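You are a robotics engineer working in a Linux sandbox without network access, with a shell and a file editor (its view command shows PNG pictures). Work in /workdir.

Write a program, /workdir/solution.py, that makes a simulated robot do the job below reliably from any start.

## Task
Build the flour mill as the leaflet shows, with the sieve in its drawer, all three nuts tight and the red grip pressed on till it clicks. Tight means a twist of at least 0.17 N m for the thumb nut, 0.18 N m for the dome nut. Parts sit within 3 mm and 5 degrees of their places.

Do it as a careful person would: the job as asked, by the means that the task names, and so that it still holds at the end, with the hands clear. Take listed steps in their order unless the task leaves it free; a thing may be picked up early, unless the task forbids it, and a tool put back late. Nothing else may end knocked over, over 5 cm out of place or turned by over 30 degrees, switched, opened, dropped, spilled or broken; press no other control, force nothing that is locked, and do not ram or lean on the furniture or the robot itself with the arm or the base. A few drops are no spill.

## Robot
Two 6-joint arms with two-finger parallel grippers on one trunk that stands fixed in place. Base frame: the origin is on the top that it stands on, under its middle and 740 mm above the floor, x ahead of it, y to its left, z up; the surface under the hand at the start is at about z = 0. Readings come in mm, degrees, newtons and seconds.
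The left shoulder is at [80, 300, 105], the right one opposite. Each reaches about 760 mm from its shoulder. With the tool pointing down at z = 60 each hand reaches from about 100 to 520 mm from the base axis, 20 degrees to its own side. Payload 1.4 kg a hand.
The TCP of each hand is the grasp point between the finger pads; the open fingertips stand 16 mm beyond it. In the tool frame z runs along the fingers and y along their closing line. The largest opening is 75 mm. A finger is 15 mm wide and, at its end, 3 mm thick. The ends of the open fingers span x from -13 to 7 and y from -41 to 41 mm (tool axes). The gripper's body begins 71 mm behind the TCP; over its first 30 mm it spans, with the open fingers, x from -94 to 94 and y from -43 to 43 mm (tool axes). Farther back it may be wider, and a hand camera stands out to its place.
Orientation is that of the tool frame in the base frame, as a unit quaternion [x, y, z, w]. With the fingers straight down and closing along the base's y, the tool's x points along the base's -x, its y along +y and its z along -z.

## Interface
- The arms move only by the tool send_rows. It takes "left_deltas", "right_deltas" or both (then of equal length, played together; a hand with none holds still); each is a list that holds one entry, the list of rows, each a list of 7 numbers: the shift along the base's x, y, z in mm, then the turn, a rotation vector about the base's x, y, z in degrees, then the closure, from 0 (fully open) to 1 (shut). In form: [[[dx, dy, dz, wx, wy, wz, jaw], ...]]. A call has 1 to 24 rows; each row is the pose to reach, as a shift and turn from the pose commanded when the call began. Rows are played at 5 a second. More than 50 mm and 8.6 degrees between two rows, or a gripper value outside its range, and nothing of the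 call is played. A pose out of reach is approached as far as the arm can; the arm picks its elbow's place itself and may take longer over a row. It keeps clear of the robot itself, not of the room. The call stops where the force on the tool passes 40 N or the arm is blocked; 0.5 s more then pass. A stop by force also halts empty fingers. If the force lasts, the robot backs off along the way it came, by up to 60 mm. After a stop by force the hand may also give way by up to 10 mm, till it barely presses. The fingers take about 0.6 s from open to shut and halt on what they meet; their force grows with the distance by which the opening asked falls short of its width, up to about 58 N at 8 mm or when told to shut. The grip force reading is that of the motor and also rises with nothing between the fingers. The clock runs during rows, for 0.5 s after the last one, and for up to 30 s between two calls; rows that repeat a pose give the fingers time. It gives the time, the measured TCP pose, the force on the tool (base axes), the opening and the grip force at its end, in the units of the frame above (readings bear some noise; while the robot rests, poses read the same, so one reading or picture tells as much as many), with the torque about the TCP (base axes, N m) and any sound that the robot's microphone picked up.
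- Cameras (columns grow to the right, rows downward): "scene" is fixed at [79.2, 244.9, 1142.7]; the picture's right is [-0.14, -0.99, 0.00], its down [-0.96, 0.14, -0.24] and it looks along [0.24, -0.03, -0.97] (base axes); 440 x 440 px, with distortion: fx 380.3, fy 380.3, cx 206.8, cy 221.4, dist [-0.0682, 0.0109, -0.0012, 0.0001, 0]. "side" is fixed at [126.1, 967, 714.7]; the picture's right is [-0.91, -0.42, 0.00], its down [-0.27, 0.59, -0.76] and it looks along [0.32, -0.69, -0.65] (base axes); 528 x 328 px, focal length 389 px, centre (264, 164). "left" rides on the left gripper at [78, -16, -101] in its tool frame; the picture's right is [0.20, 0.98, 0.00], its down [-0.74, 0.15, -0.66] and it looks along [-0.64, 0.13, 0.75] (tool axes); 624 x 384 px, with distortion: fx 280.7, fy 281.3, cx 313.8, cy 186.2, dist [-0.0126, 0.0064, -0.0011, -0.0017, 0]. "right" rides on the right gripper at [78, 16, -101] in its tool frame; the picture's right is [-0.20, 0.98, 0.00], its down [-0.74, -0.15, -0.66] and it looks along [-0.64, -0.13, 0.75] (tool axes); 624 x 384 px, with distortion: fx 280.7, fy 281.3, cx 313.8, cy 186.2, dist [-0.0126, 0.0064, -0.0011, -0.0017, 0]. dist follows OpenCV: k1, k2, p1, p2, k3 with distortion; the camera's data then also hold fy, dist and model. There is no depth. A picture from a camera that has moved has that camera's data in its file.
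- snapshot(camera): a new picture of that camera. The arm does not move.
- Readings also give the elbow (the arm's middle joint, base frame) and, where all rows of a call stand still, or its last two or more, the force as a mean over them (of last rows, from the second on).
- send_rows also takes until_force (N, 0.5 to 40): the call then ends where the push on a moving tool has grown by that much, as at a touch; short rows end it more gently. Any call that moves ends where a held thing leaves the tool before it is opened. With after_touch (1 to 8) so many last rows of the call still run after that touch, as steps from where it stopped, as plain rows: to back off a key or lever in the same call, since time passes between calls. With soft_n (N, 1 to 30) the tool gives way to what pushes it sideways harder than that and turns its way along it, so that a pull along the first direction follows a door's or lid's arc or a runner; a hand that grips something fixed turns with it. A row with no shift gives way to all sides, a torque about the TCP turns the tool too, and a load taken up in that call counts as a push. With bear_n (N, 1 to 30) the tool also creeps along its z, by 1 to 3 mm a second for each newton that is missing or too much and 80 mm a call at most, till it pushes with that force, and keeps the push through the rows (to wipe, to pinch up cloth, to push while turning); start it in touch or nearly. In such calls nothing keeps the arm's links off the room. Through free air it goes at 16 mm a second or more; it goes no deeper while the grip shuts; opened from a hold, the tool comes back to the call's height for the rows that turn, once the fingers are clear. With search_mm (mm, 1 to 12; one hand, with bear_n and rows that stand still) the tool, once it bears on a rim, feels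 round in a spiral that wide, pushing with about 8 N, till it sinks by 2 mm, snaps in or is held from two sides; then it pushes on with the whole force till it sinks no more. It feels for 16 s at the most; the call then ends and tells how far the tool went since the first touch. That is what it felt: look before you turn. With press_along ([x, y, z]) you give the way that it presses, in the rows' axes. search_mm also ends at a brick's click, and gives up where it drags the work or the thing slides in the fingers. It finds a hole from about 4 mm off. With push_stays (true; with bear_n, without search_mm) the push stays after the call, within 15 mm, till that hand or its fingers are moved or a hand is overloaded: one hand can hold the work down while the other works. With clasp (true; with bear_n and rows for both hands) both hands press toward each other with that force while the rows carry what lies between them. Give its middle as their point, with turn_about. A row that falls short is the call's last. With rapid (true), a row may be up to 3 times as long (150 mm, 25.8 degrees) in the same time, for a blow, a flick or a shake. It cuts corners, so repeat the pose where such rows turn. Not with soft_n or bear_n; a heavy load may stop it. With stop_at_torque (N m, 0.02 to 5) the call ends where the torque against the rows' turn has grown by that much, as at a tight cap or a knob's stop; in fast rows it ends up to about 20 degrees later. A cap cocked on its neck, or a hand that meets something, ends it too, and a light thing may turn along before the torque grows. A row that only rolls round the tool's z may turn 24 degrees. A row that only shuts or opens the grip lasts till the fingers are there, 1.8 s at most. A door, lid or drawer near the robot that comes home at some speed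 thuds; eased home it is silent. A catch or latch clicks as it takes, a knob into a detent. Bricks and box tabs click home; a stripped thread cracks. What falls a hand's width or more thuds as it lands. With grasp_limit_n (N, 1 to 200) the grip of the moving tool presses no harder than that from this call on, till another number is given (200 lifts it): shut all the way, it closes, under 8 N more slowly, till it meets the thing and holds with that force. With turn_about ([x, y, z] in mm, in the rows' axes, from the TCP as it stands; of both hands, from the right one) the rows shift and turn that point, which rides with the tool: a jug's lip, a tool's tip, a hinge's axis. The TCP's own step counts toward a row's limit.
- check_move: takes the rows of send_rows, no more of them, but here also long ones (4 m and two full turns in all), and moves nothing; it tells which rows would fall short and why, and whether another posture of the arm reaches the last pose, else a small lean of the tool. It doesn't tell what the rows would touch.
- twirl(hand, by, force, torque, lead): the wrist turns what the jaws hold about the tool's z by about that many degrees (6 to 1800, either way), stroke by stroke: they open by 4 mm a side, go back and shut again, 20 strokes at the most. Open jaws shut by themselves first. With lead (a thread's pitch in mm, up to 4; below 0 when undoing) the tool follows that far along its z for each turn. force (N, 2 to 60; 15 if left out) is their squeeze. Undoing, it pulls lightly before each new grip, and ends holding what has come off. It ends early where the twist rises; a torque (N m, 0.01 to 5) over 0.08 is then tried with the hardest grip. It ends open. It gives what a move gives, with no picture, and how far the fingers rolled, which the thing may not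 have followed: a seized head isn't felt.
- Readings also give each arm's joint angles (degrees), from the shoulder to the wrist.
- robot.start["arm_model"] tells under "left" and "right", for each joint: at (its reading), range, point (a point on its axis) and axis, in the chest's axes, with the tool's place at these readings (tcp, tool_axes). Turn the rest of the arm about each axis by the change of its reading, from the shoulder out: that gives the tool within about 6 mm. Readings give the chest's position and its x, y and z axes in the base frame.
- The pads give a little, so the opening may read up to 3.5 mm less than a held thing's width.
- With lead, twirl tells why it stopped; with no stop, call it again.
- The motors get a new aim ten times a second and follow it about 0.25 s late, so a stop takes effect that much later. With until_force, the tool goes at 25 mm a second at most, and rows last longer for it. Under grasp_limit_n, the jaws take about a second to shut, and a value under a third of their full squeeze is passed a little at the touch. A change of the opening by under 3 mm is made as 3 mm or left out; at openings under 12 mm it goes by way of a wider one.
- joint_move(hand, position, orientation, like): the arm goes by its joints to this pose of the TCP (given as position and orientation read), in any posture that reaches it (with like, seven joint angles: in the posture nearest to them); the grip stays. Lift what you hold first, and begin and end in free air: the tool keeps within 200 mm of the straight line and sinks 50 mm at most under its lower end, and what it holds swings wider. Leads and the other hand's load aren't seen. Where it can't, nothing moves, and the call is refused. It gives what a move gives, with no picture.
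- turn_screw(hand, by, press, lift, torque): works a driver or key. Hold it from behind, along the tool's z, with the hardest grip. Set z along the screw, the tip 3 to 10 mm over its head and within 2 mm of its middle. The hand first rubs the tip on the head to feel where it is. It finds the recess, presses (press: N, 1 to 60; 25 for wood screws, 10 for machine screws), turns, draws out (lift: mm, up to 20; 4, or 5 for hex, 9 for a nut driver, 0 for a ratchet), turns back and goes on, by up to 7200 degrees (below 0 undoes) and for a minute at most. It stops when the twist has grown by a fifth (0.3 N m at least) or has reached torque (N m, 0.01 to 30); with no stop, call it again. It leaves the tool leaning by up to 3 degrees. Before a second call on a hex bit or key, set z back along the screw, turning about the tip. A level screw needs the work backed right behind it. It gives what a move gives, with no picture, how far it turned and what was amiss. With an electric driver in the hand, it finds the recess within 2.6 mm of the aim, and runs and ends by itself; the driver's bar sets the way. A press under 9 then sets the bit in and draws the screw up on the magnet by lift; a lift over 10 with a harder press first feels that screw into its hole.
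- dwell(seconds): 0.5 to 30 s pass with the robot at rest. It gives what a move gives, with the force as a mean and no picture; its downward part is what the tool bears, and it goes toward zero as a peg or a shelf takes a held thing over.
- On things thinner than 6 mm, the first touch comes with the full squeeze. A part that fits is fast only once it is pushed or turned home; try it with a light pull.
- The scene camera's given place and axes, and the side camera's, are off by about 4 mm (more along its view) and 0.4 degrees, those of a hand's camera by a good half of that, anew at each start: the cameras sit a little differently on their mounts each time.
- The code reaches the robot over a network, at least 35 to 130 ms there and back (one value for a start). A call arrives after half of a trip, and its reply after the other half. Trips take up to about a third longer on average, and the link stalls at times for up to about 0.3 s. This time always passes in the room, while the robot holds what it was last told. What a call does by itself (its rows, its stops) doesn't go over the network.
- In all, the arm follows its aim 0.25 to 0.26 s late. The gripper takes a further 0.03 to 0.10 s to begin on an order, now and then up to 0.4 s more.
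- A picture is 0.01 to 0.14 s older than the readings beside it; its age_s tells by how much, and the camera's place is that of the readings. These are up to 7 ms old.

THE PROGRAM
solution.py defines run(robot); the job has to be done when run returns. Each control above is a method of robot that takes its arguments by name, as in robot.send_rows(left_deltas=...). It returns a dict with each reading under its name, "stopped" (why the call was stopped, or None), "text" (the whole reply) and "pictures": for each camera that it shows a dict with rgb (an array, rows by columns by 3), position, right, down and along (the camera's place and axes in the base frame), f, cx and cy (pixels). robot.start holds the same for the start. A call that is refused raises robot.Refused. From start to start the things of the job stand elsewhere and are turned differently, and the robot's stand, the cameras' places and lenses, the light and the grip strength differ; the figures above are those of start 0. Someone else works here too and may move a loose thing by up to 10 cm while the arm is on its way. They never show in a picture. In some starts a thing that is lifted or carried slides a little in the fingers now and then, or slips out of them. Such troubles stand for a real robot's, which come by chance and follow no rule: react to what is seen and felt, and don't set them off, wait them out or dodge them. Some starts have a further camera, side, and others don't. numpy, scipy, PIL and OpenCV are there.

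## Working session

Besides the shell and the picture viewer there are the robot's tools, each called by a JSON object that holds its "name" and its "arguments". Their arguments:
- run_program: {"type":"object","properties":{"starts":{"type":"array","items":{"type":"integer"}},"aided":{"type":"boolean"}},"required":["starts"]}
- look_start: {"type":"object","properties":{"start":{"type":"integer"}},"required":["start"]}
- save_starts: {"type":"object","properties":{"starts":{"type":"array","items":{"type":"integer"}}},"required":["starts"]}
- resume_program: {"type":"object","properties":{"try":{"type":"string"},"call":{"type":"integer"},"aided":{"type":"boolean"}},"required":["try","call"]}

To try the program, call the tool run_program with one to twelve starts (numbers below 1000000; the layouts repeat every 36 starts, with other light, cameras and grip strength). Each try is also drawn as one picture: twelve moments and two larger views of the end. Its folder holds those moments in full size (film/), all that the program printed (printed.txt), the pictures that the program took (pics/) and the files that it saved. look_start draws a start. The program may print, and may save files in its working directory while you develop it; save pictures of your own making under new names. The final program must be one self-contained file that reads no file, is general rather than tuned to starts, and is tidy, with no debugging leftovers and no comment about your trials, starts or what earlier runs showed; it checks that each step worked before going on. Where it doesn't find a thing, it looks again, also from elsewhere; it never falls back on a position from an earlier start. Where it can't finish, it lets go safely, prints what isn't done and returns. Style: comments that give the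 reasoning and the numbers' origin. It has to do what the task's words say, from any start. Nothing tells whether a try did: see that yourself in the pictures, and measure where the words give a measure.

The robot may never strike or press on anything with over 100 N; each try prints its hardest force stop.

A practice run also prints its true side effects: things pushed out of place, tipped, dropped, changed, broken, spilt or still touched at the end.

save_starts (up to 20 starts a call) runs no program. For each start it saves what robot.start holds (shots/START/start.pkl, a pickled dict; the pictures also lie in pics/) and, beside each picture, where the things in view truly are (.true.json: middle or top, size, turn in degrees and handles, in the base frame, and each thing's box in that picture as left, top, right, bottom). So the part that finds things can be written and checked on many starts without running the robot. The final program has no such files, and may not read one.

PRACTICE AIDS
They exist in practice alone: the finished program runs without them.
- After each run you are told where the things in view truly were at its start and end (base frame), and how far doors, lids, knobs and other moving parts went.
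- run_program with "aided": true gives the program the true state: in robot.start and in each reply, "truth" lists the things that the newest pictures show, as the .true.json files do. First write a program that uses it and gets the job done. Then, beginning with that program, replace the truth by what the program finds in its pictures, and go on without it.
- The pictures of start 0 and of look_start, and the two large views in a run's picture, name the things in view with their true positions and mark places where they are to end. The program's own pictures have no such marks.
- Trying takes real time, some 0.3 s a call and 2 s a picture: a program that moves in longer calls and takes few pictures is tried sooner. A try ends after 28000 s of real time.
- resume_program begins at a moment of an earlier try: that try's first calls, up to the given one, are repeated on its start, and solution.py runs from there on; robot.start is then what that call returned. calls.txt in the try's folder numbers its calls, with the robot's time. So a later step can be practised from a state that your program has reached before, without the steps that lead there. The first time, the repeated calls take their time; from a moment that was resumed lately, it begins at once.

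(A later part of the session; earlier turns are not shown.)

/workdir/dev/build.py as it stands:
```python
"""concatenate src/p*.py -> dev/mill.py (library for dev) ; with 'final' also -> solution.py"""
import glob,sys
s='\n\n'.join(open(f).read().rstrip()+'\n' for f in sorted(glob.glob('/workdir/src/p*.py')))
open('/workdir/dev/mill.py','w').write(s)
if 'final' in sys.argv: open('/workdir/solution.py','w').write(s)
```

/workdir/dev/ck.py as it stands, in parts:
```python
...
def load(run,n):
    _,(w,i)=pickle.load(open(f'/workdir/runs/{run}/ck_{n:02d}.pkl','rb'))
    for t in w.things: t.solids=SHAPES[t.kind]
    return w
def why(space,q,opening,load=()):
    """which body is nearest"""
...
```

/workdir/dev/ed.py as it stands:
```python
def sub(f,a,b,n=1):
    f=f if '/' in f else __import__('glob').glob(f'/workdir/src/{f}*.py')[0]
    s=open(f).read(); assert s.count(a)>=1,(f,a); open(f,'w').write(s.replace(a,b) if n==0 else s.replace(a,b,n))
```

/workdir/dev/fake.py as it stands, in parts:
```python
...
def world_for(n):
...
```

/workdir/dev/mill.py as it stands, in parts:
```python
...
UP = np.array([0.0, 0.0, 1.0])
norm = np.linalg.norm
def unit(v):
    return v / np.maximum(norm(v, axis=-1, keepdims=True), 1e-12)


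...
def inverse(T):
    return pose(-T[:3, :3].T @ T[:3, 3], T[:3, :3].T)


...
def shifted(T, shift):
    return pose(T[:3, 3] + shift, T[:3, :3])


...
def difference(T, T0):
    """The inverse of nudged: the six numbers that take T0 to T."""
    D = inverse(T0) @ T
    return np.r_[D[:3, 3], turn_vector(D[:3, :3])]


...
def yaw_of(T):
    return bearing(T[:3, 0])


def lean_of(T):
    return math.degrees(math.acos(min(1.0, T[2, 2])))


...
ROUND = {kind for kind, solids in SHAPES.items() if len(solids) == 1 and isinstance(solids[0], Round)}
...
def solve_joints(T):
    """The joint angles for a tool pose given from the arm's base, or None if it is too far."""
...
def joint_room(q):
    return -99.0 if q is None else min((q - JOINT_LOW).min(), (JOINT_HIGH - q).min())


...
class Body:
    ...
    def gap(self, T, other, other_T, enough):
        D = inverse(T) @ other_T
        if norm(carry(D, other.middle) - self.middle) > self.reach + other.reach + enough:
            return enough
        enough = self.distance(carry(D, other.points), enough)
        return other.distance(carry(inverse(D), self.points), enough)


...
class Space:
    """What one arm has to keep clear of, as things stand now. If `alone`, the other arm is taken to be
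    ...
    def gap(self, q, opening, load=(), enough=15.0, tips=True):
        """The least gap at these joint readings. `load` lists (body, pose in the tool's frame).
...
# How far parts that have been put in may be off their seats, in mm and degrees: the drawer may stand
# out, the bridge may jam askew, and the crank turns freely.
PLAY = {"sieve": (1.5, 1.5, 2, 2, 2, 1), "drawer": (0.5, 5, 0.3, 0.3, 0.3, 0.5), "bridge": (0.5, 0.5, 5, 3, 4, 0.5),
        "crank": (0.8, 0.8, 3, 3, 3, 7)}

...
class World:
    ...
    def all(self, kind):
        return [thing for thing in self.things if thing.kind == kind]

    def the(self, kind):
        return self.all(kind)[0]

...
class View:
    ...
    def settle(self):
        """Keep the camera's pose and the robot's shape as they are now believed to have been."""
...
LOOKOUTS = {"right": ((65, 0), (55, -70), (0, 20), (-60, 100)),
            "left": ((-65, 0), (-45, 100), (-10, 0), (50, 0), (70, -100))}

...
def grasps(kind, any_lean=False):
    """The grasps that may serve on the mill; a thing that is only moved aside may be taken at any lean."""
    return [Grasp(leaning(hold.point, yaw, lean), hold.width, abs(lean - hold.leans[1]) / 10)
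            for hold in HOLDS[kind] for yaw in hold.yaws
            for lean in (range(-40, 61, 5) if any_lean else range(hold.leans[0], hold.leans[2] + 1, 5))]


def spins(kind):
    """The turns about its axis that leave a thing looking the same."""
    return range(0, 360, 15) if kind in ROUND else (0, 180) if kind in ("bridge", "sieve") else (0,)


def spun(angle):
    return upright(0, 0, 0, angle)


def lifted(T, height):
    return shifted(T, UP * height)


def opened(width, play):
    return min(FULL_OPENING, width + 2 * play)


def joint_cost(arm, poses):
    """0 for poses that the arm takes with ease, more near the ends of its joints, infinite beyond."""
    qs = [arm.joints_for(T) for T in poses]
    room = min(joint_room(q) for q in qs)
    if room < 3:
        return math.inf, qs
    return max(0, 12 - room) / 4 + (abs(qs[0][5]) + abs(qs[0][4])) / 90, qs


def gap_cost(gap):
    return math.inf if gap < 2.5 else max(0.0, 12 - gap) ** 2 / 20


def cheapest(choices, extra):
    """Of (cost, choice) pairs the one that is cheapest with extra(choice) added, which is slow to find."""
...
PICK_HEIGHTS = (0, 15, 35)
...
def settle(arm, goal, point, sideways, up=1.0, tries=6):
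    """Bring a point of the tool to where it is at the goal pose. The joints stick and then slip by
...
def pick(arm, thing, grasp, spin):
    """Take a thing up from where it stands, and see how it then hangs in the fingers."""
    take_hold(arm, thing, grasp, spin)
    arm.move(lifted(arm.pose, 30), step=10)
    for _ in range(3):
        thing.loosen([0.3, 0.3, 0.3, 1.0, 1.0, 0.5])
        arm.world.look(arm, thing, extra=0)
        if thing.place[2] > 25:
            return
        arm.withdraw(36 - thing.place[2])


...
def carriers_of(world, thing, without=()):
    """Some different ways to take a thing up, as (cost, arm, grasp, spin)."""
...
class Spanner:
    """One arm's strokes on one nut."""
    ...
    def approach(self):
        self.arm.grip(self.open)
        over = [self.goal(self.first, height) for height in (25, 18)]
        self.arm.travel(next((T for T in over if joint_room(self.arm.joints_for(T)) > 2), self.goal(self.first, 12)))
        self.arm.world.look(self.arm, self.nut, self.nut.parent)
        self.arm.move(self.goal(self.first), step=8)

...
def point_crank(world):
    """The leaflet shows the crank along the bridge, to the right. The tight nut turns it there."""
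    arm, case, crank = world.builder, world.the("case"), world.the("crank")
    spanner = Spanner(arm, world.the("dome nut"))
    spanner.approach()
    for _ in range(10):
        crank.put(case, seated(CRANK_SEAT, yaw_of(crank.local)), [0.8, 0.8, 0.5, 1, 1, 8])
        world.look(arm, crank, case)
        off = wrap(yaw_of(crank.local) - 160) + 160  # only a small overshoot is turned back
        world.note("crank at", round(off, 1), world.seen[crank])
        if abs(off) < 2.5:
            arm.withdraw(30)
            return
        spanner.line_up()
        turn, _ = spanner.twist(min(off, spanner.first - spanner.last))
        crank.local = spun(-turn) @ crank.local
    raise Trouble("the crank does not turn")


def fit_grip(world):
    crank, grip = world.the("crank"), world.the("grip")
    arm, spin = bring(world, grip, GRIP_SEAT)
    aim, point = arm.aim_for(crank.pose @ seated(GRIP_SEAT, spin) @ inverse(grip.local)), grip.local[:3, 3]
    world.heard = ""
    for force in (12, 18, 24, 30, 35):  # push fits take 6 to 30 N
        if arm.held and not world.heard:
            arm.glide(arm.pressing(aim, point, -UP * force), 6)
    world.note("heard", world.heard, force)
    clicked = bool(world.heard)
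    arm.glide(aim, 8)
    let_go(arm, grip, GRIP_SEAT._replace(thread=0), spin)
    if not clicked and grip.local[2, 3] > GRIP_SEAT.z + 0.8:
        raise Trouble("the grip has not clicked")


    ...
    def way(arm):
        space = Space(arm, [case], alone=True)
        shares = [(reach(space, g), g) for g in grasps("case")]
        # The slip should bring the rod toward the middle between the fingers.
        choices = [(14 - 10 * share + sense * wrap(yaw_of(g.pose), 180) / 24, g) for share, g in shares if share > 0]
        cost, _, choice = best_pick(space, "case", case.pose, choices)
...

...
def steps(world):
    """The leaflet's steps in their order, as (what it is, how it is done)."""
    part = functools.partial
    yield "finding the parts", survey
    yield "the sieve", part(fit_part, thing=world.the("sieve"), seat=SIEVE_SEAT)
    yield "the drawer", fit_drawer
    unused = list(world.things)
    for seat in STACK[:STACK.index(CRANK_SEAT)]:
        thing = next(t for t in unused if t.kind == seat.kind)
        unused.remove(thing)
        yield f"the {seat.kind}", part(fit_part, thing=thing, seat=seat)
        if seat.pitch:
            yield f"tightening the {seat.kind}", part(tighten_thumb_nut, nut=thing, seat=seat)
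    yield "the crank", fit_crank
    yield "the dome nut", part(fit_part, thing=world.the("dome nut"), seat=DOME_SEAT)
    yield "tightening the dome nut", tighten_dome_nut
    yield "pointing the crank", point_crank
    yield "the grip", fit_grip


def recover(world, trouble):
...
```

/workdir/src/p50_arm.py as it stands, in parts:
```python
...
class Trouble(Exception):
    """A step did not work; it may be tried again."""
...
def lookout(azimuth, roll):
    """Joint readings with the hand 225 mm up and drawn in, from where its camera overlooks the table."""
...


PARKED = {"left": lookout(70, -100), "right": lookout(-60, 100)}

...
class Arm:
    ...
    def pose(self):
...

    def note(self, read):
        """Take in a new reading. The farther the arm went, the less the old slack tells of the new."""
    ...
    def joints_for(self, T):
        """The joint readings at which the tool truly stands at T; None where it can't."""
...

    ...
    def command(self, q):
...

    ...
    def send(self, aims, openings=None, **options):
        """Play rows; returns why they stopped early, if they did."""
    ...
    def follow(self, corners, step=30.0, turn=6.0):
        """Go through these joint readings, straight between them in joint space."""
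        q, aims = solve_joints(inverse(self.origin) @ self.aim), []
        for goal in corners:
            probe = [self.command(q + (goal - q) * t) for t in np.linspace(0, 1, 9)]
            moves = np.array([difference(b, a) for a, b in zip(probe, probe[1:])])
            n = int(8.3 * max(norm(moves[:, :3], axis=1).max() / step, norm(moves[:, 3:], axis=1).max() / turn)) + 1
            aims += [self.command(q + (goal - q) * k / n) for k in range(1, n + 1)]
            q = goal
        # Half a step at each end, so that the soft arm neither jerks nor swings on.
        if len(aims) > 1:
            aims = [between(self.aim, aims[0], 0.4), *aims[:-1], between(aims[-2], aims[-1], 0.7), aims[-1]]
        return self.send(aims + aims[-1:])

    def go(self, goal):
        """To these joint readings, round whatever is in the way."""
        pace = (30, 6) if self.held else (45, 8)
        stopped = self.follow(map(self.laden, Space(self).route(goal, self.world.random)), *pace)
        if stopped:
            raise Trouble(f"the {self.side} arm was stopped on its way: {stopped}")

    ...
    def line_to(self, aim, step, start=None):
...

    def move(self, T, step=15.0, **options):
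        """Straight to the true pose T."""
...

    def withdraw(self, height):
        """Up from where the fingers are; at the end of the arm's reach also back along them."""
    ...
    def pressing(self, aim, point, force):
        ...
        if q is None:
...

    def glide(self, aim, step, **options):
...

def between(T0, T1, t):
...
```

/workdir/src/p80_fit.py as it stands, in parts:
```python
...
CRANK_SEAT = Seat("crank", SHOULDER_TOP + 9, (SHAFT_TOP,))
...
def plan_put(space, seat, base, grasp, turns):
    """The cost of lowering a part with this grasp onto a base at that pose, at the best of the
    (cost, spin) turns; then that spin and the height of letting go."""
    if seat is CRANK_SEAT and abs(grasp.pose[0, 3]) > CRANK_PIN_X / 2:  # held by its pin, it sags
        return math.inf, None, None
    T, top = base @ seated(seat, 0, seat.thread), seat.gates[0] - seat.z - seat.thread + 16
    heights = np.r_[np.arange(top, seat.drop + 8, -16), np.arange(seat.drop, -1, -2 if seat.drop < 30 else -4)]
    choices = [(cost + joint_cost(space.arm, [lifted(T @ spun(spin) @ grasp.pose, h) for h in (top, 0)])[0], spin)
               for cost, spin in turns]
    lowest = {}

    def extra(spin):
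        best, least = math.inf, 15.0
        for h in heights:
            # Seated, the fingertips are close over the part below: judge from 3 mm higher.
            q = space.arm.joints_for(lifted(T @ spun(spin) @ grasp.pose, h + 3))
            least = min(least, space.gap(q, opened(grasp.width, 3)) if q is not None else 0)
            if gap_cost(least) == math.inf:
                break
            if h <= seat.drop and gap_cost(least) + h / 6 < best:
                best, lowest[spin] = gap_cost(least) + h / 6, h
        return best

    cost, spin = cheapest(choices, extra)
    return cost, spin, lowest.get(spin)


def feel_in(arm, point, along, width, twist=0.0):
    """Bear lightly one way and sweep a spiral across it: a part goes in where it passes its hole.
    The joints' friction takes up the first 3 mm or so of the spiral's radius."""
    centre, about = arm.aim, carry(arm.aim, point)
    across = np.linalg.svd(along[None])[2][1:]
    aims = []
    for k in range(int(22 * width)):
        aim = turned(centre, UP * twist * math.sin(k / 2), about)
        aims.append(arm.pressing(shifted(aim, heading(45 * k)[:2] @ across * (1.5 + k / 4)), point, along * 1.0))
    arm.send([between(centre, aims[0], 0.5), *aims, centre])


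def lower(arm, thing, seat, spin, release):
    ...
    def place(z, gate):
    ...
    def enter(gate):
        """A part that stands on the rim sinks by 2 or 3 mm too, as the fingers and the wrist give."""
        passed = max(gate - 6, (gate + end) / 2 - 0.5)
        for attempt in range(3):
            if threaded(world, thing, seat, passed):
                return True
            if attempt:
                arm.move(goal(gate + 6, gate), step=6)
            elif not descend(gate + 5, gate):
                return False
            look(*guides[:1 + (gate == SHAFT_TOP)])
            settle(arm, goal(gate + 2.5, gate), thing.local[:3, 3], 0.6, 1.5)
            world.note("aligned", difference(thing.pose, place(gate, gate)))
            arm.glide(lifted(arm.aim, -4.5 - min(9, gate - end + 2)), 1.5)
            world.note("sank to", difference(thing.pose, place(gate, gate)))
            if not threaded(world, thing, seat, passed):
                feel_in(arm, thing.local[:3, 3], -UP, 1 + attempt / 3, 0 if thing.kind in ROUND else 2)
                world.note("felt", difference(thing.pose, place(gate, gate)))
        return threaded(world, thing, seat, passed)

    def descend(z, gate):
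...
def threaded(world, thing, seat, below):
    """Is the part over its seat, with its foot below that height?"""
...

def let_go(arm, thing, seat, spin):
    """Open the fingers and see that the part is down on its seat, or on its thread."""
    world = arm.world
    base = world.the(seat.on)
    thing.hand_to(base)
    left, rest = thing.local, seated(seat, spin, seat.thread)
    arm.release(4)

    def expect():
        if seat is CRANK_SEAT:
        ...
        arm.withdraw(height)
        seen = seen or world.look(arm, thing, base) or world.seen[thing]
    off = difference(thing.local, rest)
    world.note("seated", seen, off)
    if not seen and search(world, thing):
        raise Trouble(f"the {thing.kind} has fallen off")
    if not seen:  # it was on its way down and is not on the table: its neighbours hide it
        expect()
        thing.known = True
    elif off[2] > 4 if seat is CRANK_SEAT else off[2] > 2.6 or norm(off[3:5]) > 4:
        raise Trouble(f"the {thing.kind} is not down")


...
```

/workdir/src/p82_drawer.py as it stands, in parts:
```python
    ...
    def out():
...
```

View /workdir/tmp/m.png

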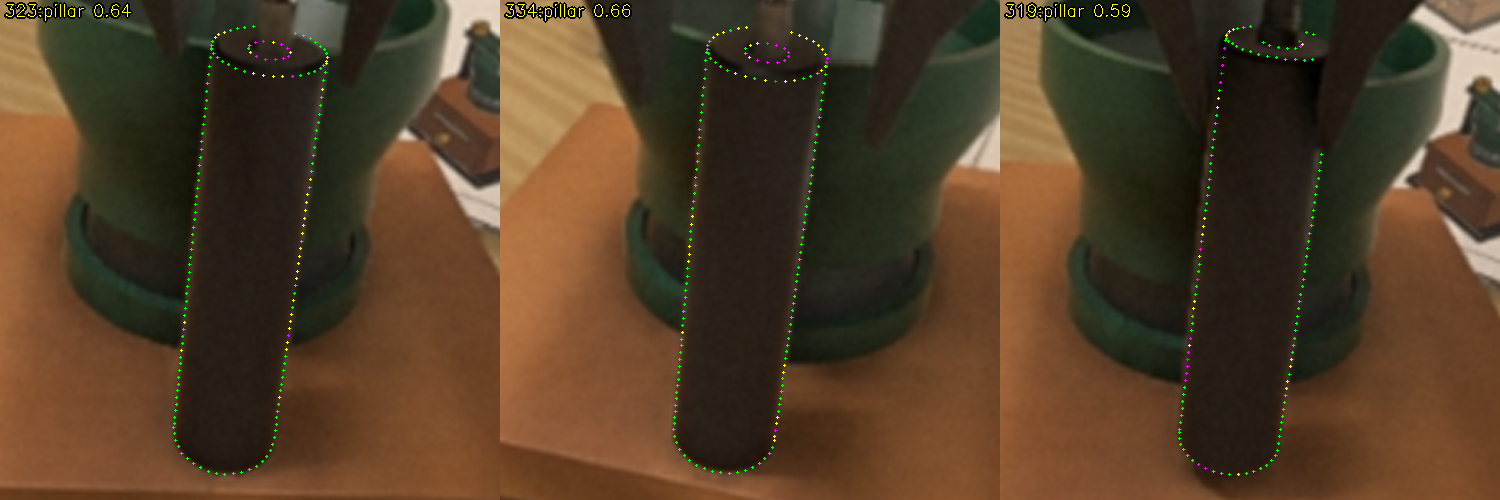

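```bash
cd /workdir; export PYTHONPATH=$PYTHONPATH:/workdir/tmp:/workdir/dev:/workdir/src OMP_NUM_THREADS=1; cp -r src old/src_1500; grep -n "feel_in" -B6 -A6 src/p82_drawer.py | cut -c1-150
python - <<'E'
from ed import sub
sub('p50','PARKED = {"left": lookout(70, -100)','PARKED = {"left": lookout(62, -100)')
sub('p64','(50, 0), (70, -100))}','(50, 0), (62, -100))}')
s=open('src/p50_arm.py').read()
a=s.index("        q, aims = solve_joints(inverse(self.origin) @ self.aim), []"); b=s.index("    def go(self, goal):")
s=s[:a]+'''        way = [solve_joints(inverse(self.origin) @ self.aim)]
        for goal in corners:
            probe = [self.command(q) for q in np.linspace(way[-1], goal, 9)]
            moves = np.array([difference(b, a) for a, b in zip(probe, probe[1:])])
            n = int(8.3 * max(norm(moves[:, :3], axis=1).max() / step, norm(moves[:, 3:], axis=1).max() / turn)) + 1
            way += list(np.linspace(way[-1], goal, n + 1)[1:])
        # Stretched out, the soft arm swings with a period of about a second: it is eased in and out.
        n = len(way) - 1
        marks = np.unique(np.r_[0.4, np.arange(1, n), n - np.array([1.45, 0.6, 0.3, 0.1, 0])].clip(0.4))
        aims = [self.command(np.array([np.interp(mark, range(n + 1), q) for q in np.transpose(way)])) for mark in marks]
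        return self.send(aims + aims[-1:])

'''+s[b:]
open('src/p50_arm.py','w').write(s)
sub('p70',"    arm.move(lifted(arm.pose, 30), step=10)\n    for _ in range(3):","    arm.withdraw(30)\n    for _ in range(3):")
sub('p60','''"crank": (0.8, 0.8, 3, 3, 3, 7)}''','''"pillar": (0.3, 0.3, 5, 0.3, 0.3, 0), "crank": (0.8, 0.8, 3, 3, 3, 7)}''')
sub('p60',"# out, the bridge may jam askew, and the crank turns freely.","# out, the bridge may jam askew, a pillar can't lean on its rod, and the crank turns freely.")
# feeling
sub('p80','''def feel_in(arm, point, along, width, twist=0.0):
    """Bear lightly one way and sweep''','''def feel_in(arm, point, along, width, twist=0.0):
    """Bear on with this light force and sweep''')
sub('p80',"point, along * 1.0))\n    arm.send([between(centre, aims[0], 0.5), *aims, centre])","point, along))\n    arm.send([between(centre, aims[0], 0.5), *aims, arm.pressing(centre, point, along)])")
sub('p80','''            settle(arm, goal(gate + 2.5, gate), thing.local[:3, 3], 0.6, 1.5)
            world.note("aligned", difference(thing.pose, place(gate, gate)))
            arm.glide(lifted(arm.aim, -4.5 - min(9, gate - end + 2)), 1.5)
''','''            # A picture is least sure along its line of sight, so further attempts aim nearer and farther.
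            aside = unit((thing.pose - arm.eye.pose)[:3, 3] * (1, 1, 0)) * (0, 1.0, -1.0)[attempt]
            settle(arm, shifted(goal(gate + 2.5, gate), aside), thing.local[:3, 3], 0.6, 1.5)
            world.note("aligned", difference(thing.pose, place(gate, gate)))
            over, sunk = arm.aim, lifted(arm.aim, -4.5 - min(9, gate - end + 2))
            arm.glide(sunk, 1.5)
''')
sub('p80','''            if not threaded(world, thing, seat, passed):
                feel_in(arm, thing.local[:3, 3], -UP, 1 + attempt / 3, 0 if thing.kind in ROUND else 2)
''','''            if not threaded(world, thing, seat, passed):
                arm.send(arm.line_to(over, 5) + arm.line_to(lifted(over, -3), 1.5, over))  # the rim has led it aside
                feel_in(arm, thing.local[:3, 3], -3 * UP, 1 + attempt / 3, 0 if thing.kind in ROUND else 2)
                arm.glide(sunk, 2)
''')
# slack once the part is in the hand
sub('p70','''def joint_cost(arm, poses):
    """0 for poses that the arm takes with ease, more near the ends of its joints, infinite beyond."""
    qs = [arm.joints_for(T) for T in poses]
    room = min(joint_room(q) for q in qs)
    if room < 3:''','''def joint_cost(arm, poses):
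    """0 for poses that the arm takes with ease, more near the ends of its joints, infinite beyond.
    Plans leave 3 degrees for what is learnt on the way."""
    qs = [arm.joints_for(T) for T in poses]
    room = min(joint_room(q) for q in qs)
    if room < (1 if arm.held else 3):''')
sub('p80','''    lowest = {}
''','''    lowest, leeway = {}, 3.0 if space.arm.held else 0.0  # a grasp never turns out quite as planned
''')
sub('p80',"space.gap(q, opened(grasp.width, 3)) if q is not None else 0)","space.gap(q, opened(grasp.width, 3)) + leeway if q is not None else 0)")
# grip
s=open('src/p80_fit.py').read()
s=s.replace('''def let_go(arm, thing, seat, spin):
    """Open the fingers and see that the part is down on its seat, or on its thread."""''','''def let_go(arm, thing, seat, spin):
    """Open the fingers and look at the part: tells whether it is down on its seat, or on its thread."""''')
s=s.replace('''        thing.known = True
    elif off[2] > 4 if seat is CRANK_SEAT else off[2] > 2.6 or norm(off[3:5]) > 4:
        raise Trouble(f"the {thing.kind} is not down")
''','''        thing.known = True
        return True
    return off[2] < 4 if seat is CRANK_SEAT else off[2] < 2.6 and norm(off[3:5]) < 4
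''')
s=s.replace('''    let_go(arm, thing, seat, spin)''','''    if not let_go(arm, thing, seat, spin):
        raise Trouble(f"the {thing.kind} is not down")''')
open('src/p80_fit.py','w').write(s)
sub('p87','''    spanner = Spanner(arm, world.the("dome nut"))
    spanner.approach()
''','''    if abs(yaw_of(crank.local)) < 2.5:
        return
    spanner = Spanner(arm, world.the("dome nut"))
    spanner.approach()
''')
sub('p87','''    world.heard = ""
    for force in (12, 18, 24, 30, 35):  # push fits take 6 to 30 N
        if arm.held and not world.heard:
            arm.glide(arm.pressing(aim, point, -UP * force), 6)
    world.note("heard", world.heard, force)
    clicked = bool(world.heard)
''','''    world.heard, clicked = "", False
    for force in (12, 18, 24, 30, 35):  # push fits take 6 to 30 N
        if arm.held and not clicked:
            arm.glide(arm.pressing(aim, point, -UP * force), 6)
            clicked = "snap" in world.heard or "click" in world.heard
    world.note("heard", world.heard)
''')
sub('p95','''    yield "the grip", fit_grip
''','''    yield "the grip", fit_grip
    yield "pointing the crank again", point_crank
''')
E
python dev/build.py; cat > tmp/a.py <<'E'
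from ck import *
w=load('047_start8',10)
t=min(w.all('thumb nut'),key=lambda t:t.place[0]); print(t.place)
for a in w.arms.values():
    sp=Space(a,[t],alone=True); R=[]
    for g in grasps(t.kind,True):
        for s in spins(t.kind):
            qs=[a.joints_for(lifted(t.pose@spun(s)@g.pose,h)) for h in PICK_HEIGHTS]; room=min(map(joint_room,qs))
            if room>0: R.append((min(sp.gap(q,40,tips=False) for q in qs),room,round(180-lean_of(g.pose)),s,qs))
    R.sort(key=lambda r:-r[0])
    for r in R[:5]: print(a.side,np.round(r[:4],1),r[4][0],why(sp,r[4][0],40)[:3],why(sp,r[4][2],40)[:1])
E
python tmp/a.py
```

```text
58-        look()
59-        settle(arm, goal(LEDGE, 6), back, 1.2, 2)
60-        settle(arm, goal(LEDGE, 0.5), back, 0.8, 1)
61-        world.note("ledge", difference(drawer.pose, case.pose @ in_lane(0, 0)))
62-        arm.glide(shifted(arm.aim, case.pose[:3, 1] * (out() - MOUTH + 12)), 2)
63-        if out() > MOUTH - 5:
64:            feel_in(arm, back, case.pose[:3, 1], 1 + attempt / 3)
65-        if out() < MOUTH - 5:
66-            break
67-        arm.move(goal(DRAWER_OUT, 9), step=6)
68-    else:
69-        raise Trouble("the drawer does not go into the case")
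70-    for stop in (80, 55, DRAWER_LET_GO):
[ 109.8 -213.3    0. ]
left [ 2.1  3.  40.  15. ] [-68.9  67.6  37.6  76.  -40.7  82.2] [(2.1, 'fingers', 'robot'), (2.3, 'fingers', 'table'), (4.5, 'palm', 'table')] [(13.3, 'palm', 'otherarm')]
left [ 1.3  3.1 35.  15. ] [-70.   65.8  38.3  75.4 -35.8  84.1] [(1.3, 'fingers', 'robot'), (2.3, 'fingers', 'table'), (6.2, 'fingers', 'spacer')] [(4.5, 'palm', 'otherarm')]
left [-0. 16. 40. 30.] [-69.   49.7  72.   46.7 -40.4 102. ] [(-0.0, 'fingers', 'robot'), (2.3, 'fingers', 'table'), (3.6, 'palm', 'spacer')] [(20.2, 'palm', 'otherarm')]
left [ -0.1  28.   40.  210. ] [-76.9  48.3  61.5  52.4 -38.9 -68.1] [(-0.1, 'fingers', 'robot'), (2.1, 'fingers', 'table'), (2.6, 'palm', 'otherarm')] [(2.4, 'palm', 'otherarm')]
left [ -0.3  32.1  45.  210. ] [-75.2  47.2  65.4  48.7 -44.  -68.6] [(-0.3, 'palm', 'spacer'), (-0.1, 'fingers', 'robot'), (2.1, 'fingers', 'table')] [(12.2, 'palm', 'otherarm')]
right [ 2.1 18.5 25.   0. ] [ 27.3  -4.6 144.2  59.5  13.1 -27.6] [(2.2, 'fingers', 'table'), (2.8, 'palm', 'own'), (5.4, 'fingers', 'robot')] [(2.7, 'palm', 'own')]
right [  1.9  16.7  40.  345. ] [ 12.8   9.3 142.6  61.3  19.2 -24.6] [(1.9, 'fingers', 'robot'), (2.2, 'fingers', 'table'), (3.5, 'palm', 'own')] [(3.8, 'palm', 'own')]
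right [ 1.6 17.6 30.   0. ] [ 25.6   1.3 142.3  60.5  14.4 -25. ] [(1.6, 'palm', 'own'), (2.2, 'fingers', 'table'), (4.7, 'fingers', 'robot')] [(6.4, 'palm', 'own')]
right [  0.7  17.5  35.  345. ] [ 14.3   3.3 144.4  60.4  18.  -27.3] [(1.0, 'fingers', 'robot'), (1.0, 'palm', 'own'), (2.2, 'fingers', 'table')] [(0.7, 'palm', 'own')]
right [ 0.3 16.6 35.   0. ] [ 24.2   7.1 140.4  61.8  15.5 -22.7] [(0.3, 'palm', 'own'), (2.2, 'fingers', 'table'), (3.9, 'fingers', 'robot')] [(2.4, 'palm', 'own')]
```

```bash
cd /workdir; export PYTHONPATH=$PYTHONPATH:/workdir/tmp:/workdir/dev:/workdir/src OMP_NUM_THREADS=1
python - <<'E'
from ed import sub
sub('p60','''        self.clutter, self.field = [], None''','''        self.leeway = 0.0  # by so many mm a plan may cut the usual gaps, once a step has failed with them
        self.clutter, self.field = [], None''')
sub('p70','''    opening = opened(grasp.width, 8)
    cost, choice = cheapest(choices, lambda c: gap_cost(min(space.gap(q, opening, tips=False) for q in c[1])))''','''    opening, leeway = opened(grasp.width, 8), space.arm.world.leeway
    cost, choice = cheapest(choices, lambda c: gap_cost(min(space.gap(q, opening, tips=False) for q in c[1]) + leeway))''')
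sub('p80',"lowest, leeway = {}, 3.0 if space.arm.held else 0.0  #","lowest, leeway = {}, space.arm.world.leeway + 3 * bool(space.arm.held)  #")
sub('p95','''    for attempt in range(5):
        try:''','''    for attempt in range(ATTEMPTS):
        world.leeway = min(attempt, 3)
        try:''')
sub('p95',"if attempt == 4:","if attempt == ATTEMPTS - 1:")
sub('p95','''    """Do a step, with up to five attempts."""''','''    """Do a step, trying again where it goes wrong."""''')
sub('p95','''def steps(world):''','''ATTEMPTS = 7


def steps(world):''')
sub('p75',"    if not carriers and patience and near:","    if not carriers and patience and near and carriers_of(world, thing, near):")
sub('p90',"if not (235 < far < 450","if not (290 < far < 450")
sub('p90',"max(0, 290 - far, far - 415","max(0, 315 - far, far - 415")
E
python dev/build.py; cat dev/fake.py | tail -42; (timeout 400 python dev/fake.py 18 | tail -1 &  timeout 400 python dev/fake.py 32 -v > tmp/f32.txt; wait) | cut -c1-400; grep -v "^ *left" tmp/f32.txt | cut -c1-170 | head -30
```

```text
            w.robot.hits['unseen %s in %s'%(t.kind,[n for n in list(frames())[2:] if n not in('look',)][0])]=len(s.points)
    F=frames()
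    if 'let_go' in F and F['let_go']['seat'].kind=='crank': pass
    if 'tighten_dome_nut' in F: pass
    return True
World.look=look
def world_for(n):
    R=Fake(); w=World(R); R.w=w; w.cam={h:Picture(START['pictures'][h]) for h in('left','right')}
    for a in w.arms.values():
        R.T[a.side]=a.command(PARKED[a.side]); a.note(R.T[a.side]); a.aim=a.read
    try: d=pickle.load(open(f'/workdir/tmp/cal/found_{n}.pkl','rb')); things,clutter=d['things'],d['clutter']
    except FileNotFoundError:
        things,clutter=pickle.load(open('/workdir/tmp/lay36.pkl','rb'))[n]
        things=list(things)+[('leaflet',upright(528,y)) for y in(-210,215)]
    seen={}
    for k,T in things:
        if k in TALL or k not in SHAPES: continue
        th=w.all(k)[seen.get(k,0)]; seen[k]=seen.get(k,0)+1; th.put(None,T,lying(k,1,1)); show(w,th,True)
    if not w.the('rack').known:
        s=[T[:3,3] for k,T in things if k=='shaft'][0]; ps=sorted((T[:3,3] for k,T in things if k=='pillar'),key=lambda p:norm(p-s))
        r=w.the('rack'); r.put(None,upright(ps[0][0],ps[0][1],0,bearing(s-ps[1])-90),lying('rack',1,1)); show(w,r,True)
    w.clutter=[(Body([tube(r,0,0,46,'clutter')],10.0),T) for r,T in clutter]
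    kit=[carry(t.pose,body_of(t.kind).points)[:,:2] for t in w.things if t.kind!='leaflet' and t.known]; w.field=ConvexHull(np.vstack(kit)).equations
    for t in w.things:
        if not t.known and t.kind!='leaflet':
            sp=free_spots(w,t,()); t.put(None,sp[len(sp)//2][1],lying(t.kind,1,1)); t.known=True
    return w
CHECK='-c' in sys.argv
if __name__=='__main__':
    V='-v' in sys.argv
    for n in [int(a) for a in sys.argv[1:] if a[0]!='-']:
        notes=[]
        World.note=(lambda s,*a:print('   ',*a)) if V else (lambda s,*a:notes.append(a))
        w=world_for(n); t0=time.process_time(); slow=[]; res='OK'
        for name,step in list(steps(w))[1:]:
            t1=time.process_time()
            if V: print(name)
            try: step(w)
            except Trouble as e:
                res=f'FAIL {name}: {e} in '+' '.join(f.name for f in traceback.extract_tb(e.__traceback__)[1:]); break
            if time.process_time()-t1>8: slow.append(f'{name} {time.process_time()-t1:.0f}')
        print(n,res,f'cpu {time.process_time()-t0:.0f} sim {w.robot.t:.0f} calls {w.robot.n} pics {w.robot.pics}','relays',[a[1]+'/'+a[2][0] for a in notes if a[0]=='spot'],'sites',[f'{a[1]}:{a[2]}{a[3]}>{a[5]}{a[6]}' for a in notes if a[0]=='site'][:1],sum(a[0]=='site' for a in notes),'hard',[(a[1],float(a[2]),a[3][0]) for a in notes if a[0]=='way' and (a[2]>9 or a[3]=='right')],slow,w.robot.hits or '',flush=True)
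18 OK cpu 140 sim 1069 calls 606 pics 230 relays ['dome nut/l', 'grip/l', 'ring/l', 'crank/l'] sites ['18.1:[155.7 137.9]120>[315.7 137.9]179'] 6 hard [('hopper', 3.1, 'r'), ('crank', inf, 'l')] ['the drawer 43', 'the crank 37'] 
the sieve
    way sieve 6.4 left 10 [np.float64(5.5)]
    aligned [-0.  -0.   2.5 -0.   0.   0. ]
    sank to [ -0.1  -0.  -11.   -0.    0.    0. ]
    end [-0.1 -0.  -0.  -0.   0.   0. ]
    seated True [0. 0. 0. 0. 0. 0.]
the drawer
    site 21.6 [431.9 471.5] 2 to [335.9 407.5] -121 ['ring']
    spot ring left [249.9 220. ] -60 4.8
    site 17.5 [431.9 471.5] 2 to [335.9 407.5] -121 []
    case [-96.3 -64.1  -0. ] -123 -24
    case [-70.6 -47.2  -0. ] -90 -24
    case [-45.2 -30.3  -0. ] -57 -24
    case [-19.7 -13.2  -0. ] -24 -24
    case [-7.7 -5.1 -0. ] -9 -24
    site 12.4 [343.4 412.4] -112 to [343.4 412.4] -112 ['thumb nut']
    spot thumb nut left [390. 580.] 15 3.8
    site 9.0 [343.4 412.4] -112 to [343.4 412.4] -112 []
    way drawer inf left None [np.float64(0.6)]
    spot drawer left [140.  542.7] 150 3.2
    way drawer 1.7 left 5 [np.float64(0.6)]
    drawer [   0.1 -135.1   23.8   -0.    -0.    -0. ]
    drawer [   0.2 -125.6    7.8   -0.    -0.    -0. ]
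    ledge [   0.1 -121.5    0.6   -0.1   -0.    -0. ]
    drawer [  0.1 -80.2  -0.2  -0.1  -0.   -0. ]
    drawer [  0.1 -55.3  -0.2  -0.1  -0.   -0. ]
    drawer [  0.  -34.2  -0.2  -0.1  -0.   -0. ]
    home True [0. 0. 0. 0. 0. 0.]
the shaft
    way shaft 0.1 left 25 [np.float64(0.0)]
```

```bash
cd /workdir; export PYTHONPATH=$PYTHONPATH:/workdir/tmp:/workdir/dev:/workdir/src OMP_NUM_THREADS=1; tail -7 tmp/f32.txt | cut -c1-200; cat > tmp/a.py <<'E'
import sys; sys.argv=['x']
from fake import *
from ck import why
w=world_for(32)
for t in w.things: print(t.kind,t.place[:2].round(),round(yaw_of(t.pose)),end='; ')
t=w.the('cone')
for a in w.arms.values():
    sp=Space(a,[t],alone=True); R=[]
    for g in grasps(t.kind,True):
        for s in spins(t.kind):
            qs=[a.joints_for(lifted(t.pose@spun(s)@g.pose,h)) for h in PICK_HEIGHTS]; room=min(map(joint_room,qs))
            if room>0: R.append((min(sp.gap(q,52,tips=False) for q in qs),room,round(180-lean_of(g.pose)),s,qs))
    R.sort(key=lambda r:-r[0])
    for r in R[:4]: print('\n',a.side,np.round(r[:4],1),r[4][0],why(sp,r[4][0],52)[:3],end='')
E
python tmp/a.py
```

```text
    end [-0.2  0.  -3.   0.   0.  -0. ]
    seated True [0. 0. 0. 0. 0. 0.]
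the cone
    way cone inf left None [np.float64(5.1)]
    spot thumb nut left [230. 580.] 60 1.5
    spot bush right [350. 180.] 30 4.9
32 FAIL the cone: neither hand gets at the cone in fit_part bring fetch relay relay relay cpu 120 sim 268 calls 153 pics 73 relays [] sites [] 0 hard [] ['the drawer 46'] 
leaflet [ 525. -224.] 0; leaflet [537. 528.] 0; case [432. 471.] 2; drawer [126. 541.] 70; sieve [423. 639.] 101; rack [399. 268.] -84; shaft [455. 274.] -84; pillar [343. 263.] -84; pillar [399. 268.] -84; cone [149. 316.] 0; ring [264. 394.] 0; hopper [423. 137.] 0; bridge [176. 691.] 163; thumb nut [205. 320.] 0; thumb nut [128. 420.] 0; bush [172. 254.] 0; spacer [175. 110.] 0; crank [313. 648.] -95; dome nut [258. 305.] 0; grip [286. 141.] 0; 
 left [  1.3  12.9  40.  300. ] [-34.6  11.7 139.9  65.5  16.1 -20. ] [(1.3, 'fingers', 'bush'), (1.3, 'palm', 'own'), (1.8, 'fingers', 'table')]
 left [  1.1  13.9  35.  300. ] [-33.3   5.9 141.9  64.2  15.  -22.4] [(1.1, 'fingers', 'bush'), (1.8, 'fingers', 'table'), (1.9, 'palm', 'own')]
 left [  1.1  14.9  30.  300. ] [-31.7   0.  143.9  63.   13.8 -25. ] [(1.1, 'fingers', 'bush'), (1.8, 'fingers', 'table'), (4.5, 'palm', 'own')]
 left [ 0.1 14.6 30.  75. ] [ 49.    1.5 142.4  63.5 -12.7  22.9] [(0.7, 'palm', 'own'), (1.8, 'fingers', 'table'), (5.3, 'palm', 'drawer')]
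 right [ -7.6  44.6  50.  120. ] [74.7 57.1 53.  28.6 33.2 33. ] [(-7.6, 'palm', 'otherarm'), (0.7, 'palm', 'table'), (1.8, 'fingers', 'table')]
 right [-11.9  51.5  55.  120. ] [73.6 53.8 62.5 17.8 36.5 31. ] [(-11.9, 'palm', 'table'), (1.7, 'palm', 'otherarm'), (1.8, 'fingers', 'table')]
 right [-11.9  64.9  55.  105. ] [76.4 47.9 75.1  4.2 23.1 17.3] [(-11.9, 'palm', 'table'), (-8.7, 'palm', 'otherarm'), (1.8, 'fingers', 'table')]
 right [-14.5  54.6  45.   90. ] [80.4 51.7 62.1 20.2  6.8  6.8] [(-14.5, 'palm', 'otherarm'), (1.8, 'fingers', 'table'), (12.6, 'palm', 'robot')]
```

```bash
cd /workdir; sed -n 1,104p src/p30_frames.py; sed -n 108,150p src/p40_vision.py | head -0; sed -n 203,262p src/p40_vision.py
```

```text
# ----------------------------------------------------------------------------
# What is where. The arms' readings are off by degrees, so the arms' errors,
# the cameras' mounts and the things' poses are all estimated together, as a
# tree of frames with one covariance (an extended Kalman filter).
# ----------------------------------------------------------------------------


class Belief:
    def __init__(self):
        self.cov = np.zeros((0, 0))
        self.frames = []

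    def add(self, frame, spread):
        n = len(self.cov)
        self.cov = block_diag(self.cov, np.diag(np.square(spread, dtype=float)))
        self.frames.append(frame)
        return slice(n, len(self.cov))

    def link(self, frame, other):
        """How all the errors move `frame` against `other`, in the frame's own axes."""
        return adjoint(inverse(frame.pose)) @ (frame.motion() - other.motion())

    def learn(self, link, weight, pull):
        """Take in a measurement of link @ errors, given as its information matrix and vector."""
        shared = self.cov @ link.T
        gain = shared @ np.linalg.inv(np.eye(len(link)) + weight @ link @ shared)
        self.cov -= gain @ weight @ shared.T
        self.cov = (self.cov + self.cov.T) / 2
        step = gain @ pull
        for frame in self.frames:
            frame.correct(step[frame.rows])


class Frame:
    """A pose that is fixed to its parent frame (None: the table) and known only roughly."""

    def __init__(self, belief, parent, local, spread):
        self.belief, self.parent, self.local = belief, parent, local
        self.rows = belief.add(self, spread)

    @property
    def pose(self):
        return self.parent.pose @ self.local if self.parent else self.local

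    @property
    def place(self):
        return self.pose[:3, 3]

    def rides_on(self, frame):
        return self.parent is not None and (self.parent is frame or self.parent.rides_on(frame))

    def motion(self):
        """How all the errors move this frame (6 rows, as from `adjoint`)."""
        motion = self.parent.motion() if self.parent else np.zeros((6, len(self.belief.cov)))
        motion[:, self.rows] = self.own_motion()
        return motion

    def own_motion(self):
        return adjoint(self.pose)

    def correct(self, step):
        if step.any():
            self.local = nudged(self.local, step)

    def loosen(self, spread):
        self.belief.cov[self.rows, self.rows] += np.diag(np.square(spread, dtype=float))

    def put(self, parent, local, spread):
        """Forget what was known and start again from this pose."""
        self.parent, self.local = parent, local
        self.belief.cov[self.rows, :] = self.belief.cov[:, self.rows] = 0
        self.loosen(spread)

    def hand_to(self, parent):
        """From now on ride with another frame; what is known about the pose is kept."""
        T, cov = self.pose, self.belief.cov
        link = adjoint(inverse(T)) @ (self.motion() - (parent.motion() if parent else 0))
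        shared = link @ cov
        cov[self.rows, :], cov[:, self.rows] = shared, shared.T
        cov[self.rows, self.rows] = shared @ link.T
        self.parent, self.local = parent, inverse(parent.pose) @ T if parent else T


class Thing(Frame):
    def __init__(self, belief, kind):
        super().__init__(belief, None, np.eye(4), np.zeros(6))
        self.kind, self.solids = kind, SHAPES.get(kind, [])
        self.known, self.missed = False, []  # the places where it was looked for in vain
        self.turns = 0.0  # how far it has been screwed on

    def misses(self, place):
        return sum(norm(place - missed) < 12 for missed in self.missed)


# The arm's geometry, reduced from robot.start["arm_model"]: a yaw joint, three pitch joints, a wrist
# yaw and a roll. Joint angles here are zero with the upper arm upright.
ARM_BASE = {"left": np.array([60.0, 300.0, 105.0]), "right": np.array([60.0, -300.0, 105.0])}
SHOULDER, UPPER_ARM = np.array([20.0, 0.0, 0.0]), 264.0
FOREARM, WRIST, TCP = np.array([245.0, 0.0, 60.0]), 74.0, np.array([44.0, 0.0, 166.3])
JOINT_LOW = np.array([-148.0, -88, 2, -88, -88, -118])
JOINT_HIGH = np.array([148.0, 118, 175, 88, 88, 118])
FINGERS_DOWN = np.diag([-1.0, 1.0, -1.0])


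        trials = random.normal(size=(count, 6)) * 1.4 * (sizes > 0.3)
        trials[0] = 0
        for spread in (2.0 * blur, 1.2 * blur, 0.6 * blur, 0.6, None):
            edge, fill = self.scores(lambda p: self.pixels(p) + np.moveaxis(self.slopes(p) @ modes @ trials.T, 2, 0),
                                     blur)
            best = trials[np.argsort(0.006 * np.square(trials).sum(1) - edge - fill)[:12]]
            if spread is None:
                return modes @ best[0]
            blur = max(1.0, blur / 2)
            width = np.minimum(0.7, spread / np.maximum(sizes, 1e-6)) * (sizes > 0.3)
            trials = np.vstack([best, np.repeat(best, 20, axis=0) + random.normal(size=(240, 6)) * width])


Fit = collections.namedtuple("Fit", "nudge weight pull edge fill count surprise score good")


def fit(picture, eye, solids, T, others, cov, random):
    """Measure solids that should be at pose T, give or take a nudge of covariance cov.
    Returns None if they can't be in view."""
    sight = Sight(picture, eye, solids, T, others)
    if len(sight.points) < 12:
        return None
    nudge = sight.search(cov, random)
    if nudge.any():
        sight = Sight(picture, eye, solids, nudged(T, nudge), others)
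        if len(sight.points) < 12:
            return None
    first = nudge
    slopes = (sight.slopes(sight.points) * sight.normals[..., None]).sum(1)
    for reach in (3.0, 2.5, 2.0, 2.0):
        offset, clear = picture.nearest_edges(sight.pixels(sight.points, nudge - first), sight.normals, reach)
        # Edges are found to 0.4 pixels, but neighbours err together, so each counts as for 0.7.
        weights = clear / (1 + np.square(offset / (0.3 * reach))) / 0.7 ** 2
        weight = slopes.T @ (slopes * weights[:, None])
        pull = slopes.T @ (weights * offset) + weight @ nudge
        nudge = cov @ np.linalg.solve(np.eye(6) + weight @ cov, pull)
    fill = sight.scores(lambda p: sight.pixels(p, nudge - first)[None], 1.0)[1][0]
    share = sum(face[3] for face in sight.paint())
    edge = np.average(clear * np.exp(-0.5 * np.square(offset / 0.8)), weights=sight.contrasts())
    # However many edge points there are, the model's own errors leave a quarter of a pixel. And as its
    # size may be 0.3 mm off, the size of its image tells the distance only roughly.
    middle = sight.points.mean(0)
    centre, far = adjoint(pose(middle)), np.r_[middle - sight.eye, 0, 0, 0]
    far *= 0.3 / norm(sight.points - middle, axis=1).mean()
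    floor = centre @ (np.diag(np.square([0.25 * sight.pixel] * 3 + [0.1] * 3)) + np.outer(far, far)) @ centre.T
    if solids[0].colour == "paper":  # a folded card has no exact shape
        floor *= 25
    damping = np.linalg.inv(np.eye(6) + weight @ floor)
    fill = fill / share if share > 0.3 else None
    surprise = nudge @ np.linalg.solve(cov + floor, nudge)
    # In the hand's shadow a pale part takes on the table's colour, so many clear edges count alone.
    sure = edge > (0.4 if solids[0].colour in ("cream", "white") else 0.57) and len(sight.points) > 70
    least = 0.32 if solids[0].colour == "mirror" else 0.42  # a mirror's outline is faint in places
    good = bool(surprise < 36 and (sure or edge > least and (fill is None or fill > 0.12)))
    return Fit(nudge, damping @ weight, damping @ pull, edge, fill, len(sight.points), surprise,
               edge + 0.3 * (fill or 0), good)
```

```bash
cd /workdir; export PYTHONPATH=$PYTHONPATH:/workdir/tmp:/workdir/dev:/workdir/src OMP_NUM_THREADS=1; grep -n "lying(" src/*.py dev/h.py dev/fake.py | cut -c1-150; sed -n '/^def fit_drawer/,$p' src/p82_drawer.py; grep -n "^def \(pose\|nudged\|difference\|adjoint\|lean_of\|yaw_of\|bearing\|turned\|shifted\|upright\)" -A3 src/p10_geom.py | grep -v '^--' | cut -d- -f2- | grep -v "^[0-9]*-$" | cut -c1-130 | head -44
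```

```text
src/p60_world.py:26:def lying(kind, shift, turn):
src/p60_world.py:118:        spread = PLAY.get(thing.kind, (0.5, 0.5, 4, 2, 2, 0)) if thing.parent else lying(thing.kind, 6, 5)
src/p62_find.py:218:                thing.put(None, T, lying(kind, 8, 6))
src/p70_handle.py:206:    thing.put(None, upright(*place[:2], 0, yaw), lying(thing.kind, 2, 3))
src/p82_drawer.py:47:        case.loosen(lying("case", 0.3, 0.2))
src/p82_drawer.py:97:        case.loosen(lying("case", 1, 0.5))
src/p90_site.py:139:    case.put(None, upright(*case.place[:2], 0, yaw_of(case.pose)), lying("case", 4, 5))
dev/h.py:22:        th=w.all(k)[seen.get(k,0)]; seen[k]=seen.get(k,0)+1; th.put(None,T,lying(k,sig,2)); th.known=True
dev/h.py:24:    r=w.the('rack'); r.put(None,upright(ps[0][0],ps[0][1],0,bearing(s-ps[1])-90),lying('rack',sig,2)); r.known=True
dev/h.py:25:    if grip: g=w.the('grip'); g.put(None,upright(*grip),lying('grip',4,0)); g.known=True
dev/h.py:87:    t.put(None,L[0],lying(t.kind,2,2)); t.known=True; log('refound',t.kind,t.place)
dev/fake.py:66:        th=w.all(k)[seen.get(k,0)]; seen[k]=seen.get(k,0)+1; th.put(None,T,lying(k,1,1)); show(w,th,True)
dev/fake.py:69:        r=w.the('rack'); r.put(None,upright(ps[0][0],ps[0][1],0,bearing(s-ps[1])-90),lying('rack',1,1)); show(w,r,True)
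dev/fake.py:74:            sp=free_spots(w,t,()); t.put(None,sp[len(sp)//2][1],lying(t.kind,1,1)); t.known=True
def fit_drawer(world):
    case, drawer = world.the("case"), world.the("drawer")
    if drawer.parent is not case:
        if not world.holder(drawer):
            make_site(world)
        slide_in(fetch(world, drawer, lambda space, g: plan_lane(space, case.pose, g)))
    push_home(world)
17:def bearing(v):
    return math.degrees(math.atan2(v[1], v[0]))


48:def pose(place=(0, 0, 0), axes=None):
    T = np.eye(4)
    T[:3, 3] = place
    if axes is not None:
56:def upright(x, y, z=0.0, yaw=0.0):
    return pose((x, y, z), rz(yaw))


68:def shifted(T, shift):
    return pose(T[:3, 3] + shift, T[:3, :3])


72:def turned(T, vector, about):
    """The pose turned about a point, both given in the outer frame."""
    Q = turn_matrix(vector)
    return pose(about + Q @ (T[:3, 3] - about), Q @ T[:3, :3])
78:def nudged(T, six):
    """The pose shifted and turned along its own axes."""
    return T @ pose(six[:3], turn_matrix(six[3:6]))

83:def difference(T, T0):
    """The inverse of nudged: the six numbers that take T0 to T."""
    D = inverse(T0) @ T
    return np.r_[D[:3, 3], turn_vector(D[:3, :3])]
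89:def adjoint(T):
    """Takes a small nudge of the pose T to the same motion as seen at the outer frame's origin."""
    A = np.kron(np.eye(2), T[:3, :3])
    A[:3, 3:] = np.cross(T[:3, 3], T[:3, :3].T).T * math.radians(1)
96:def yaw_of(T):
    return bearing(T[:3, 0])


100:def lean_of(T):
    return math.degrees(math.acos(min(1.0, T[2, 2])))
```

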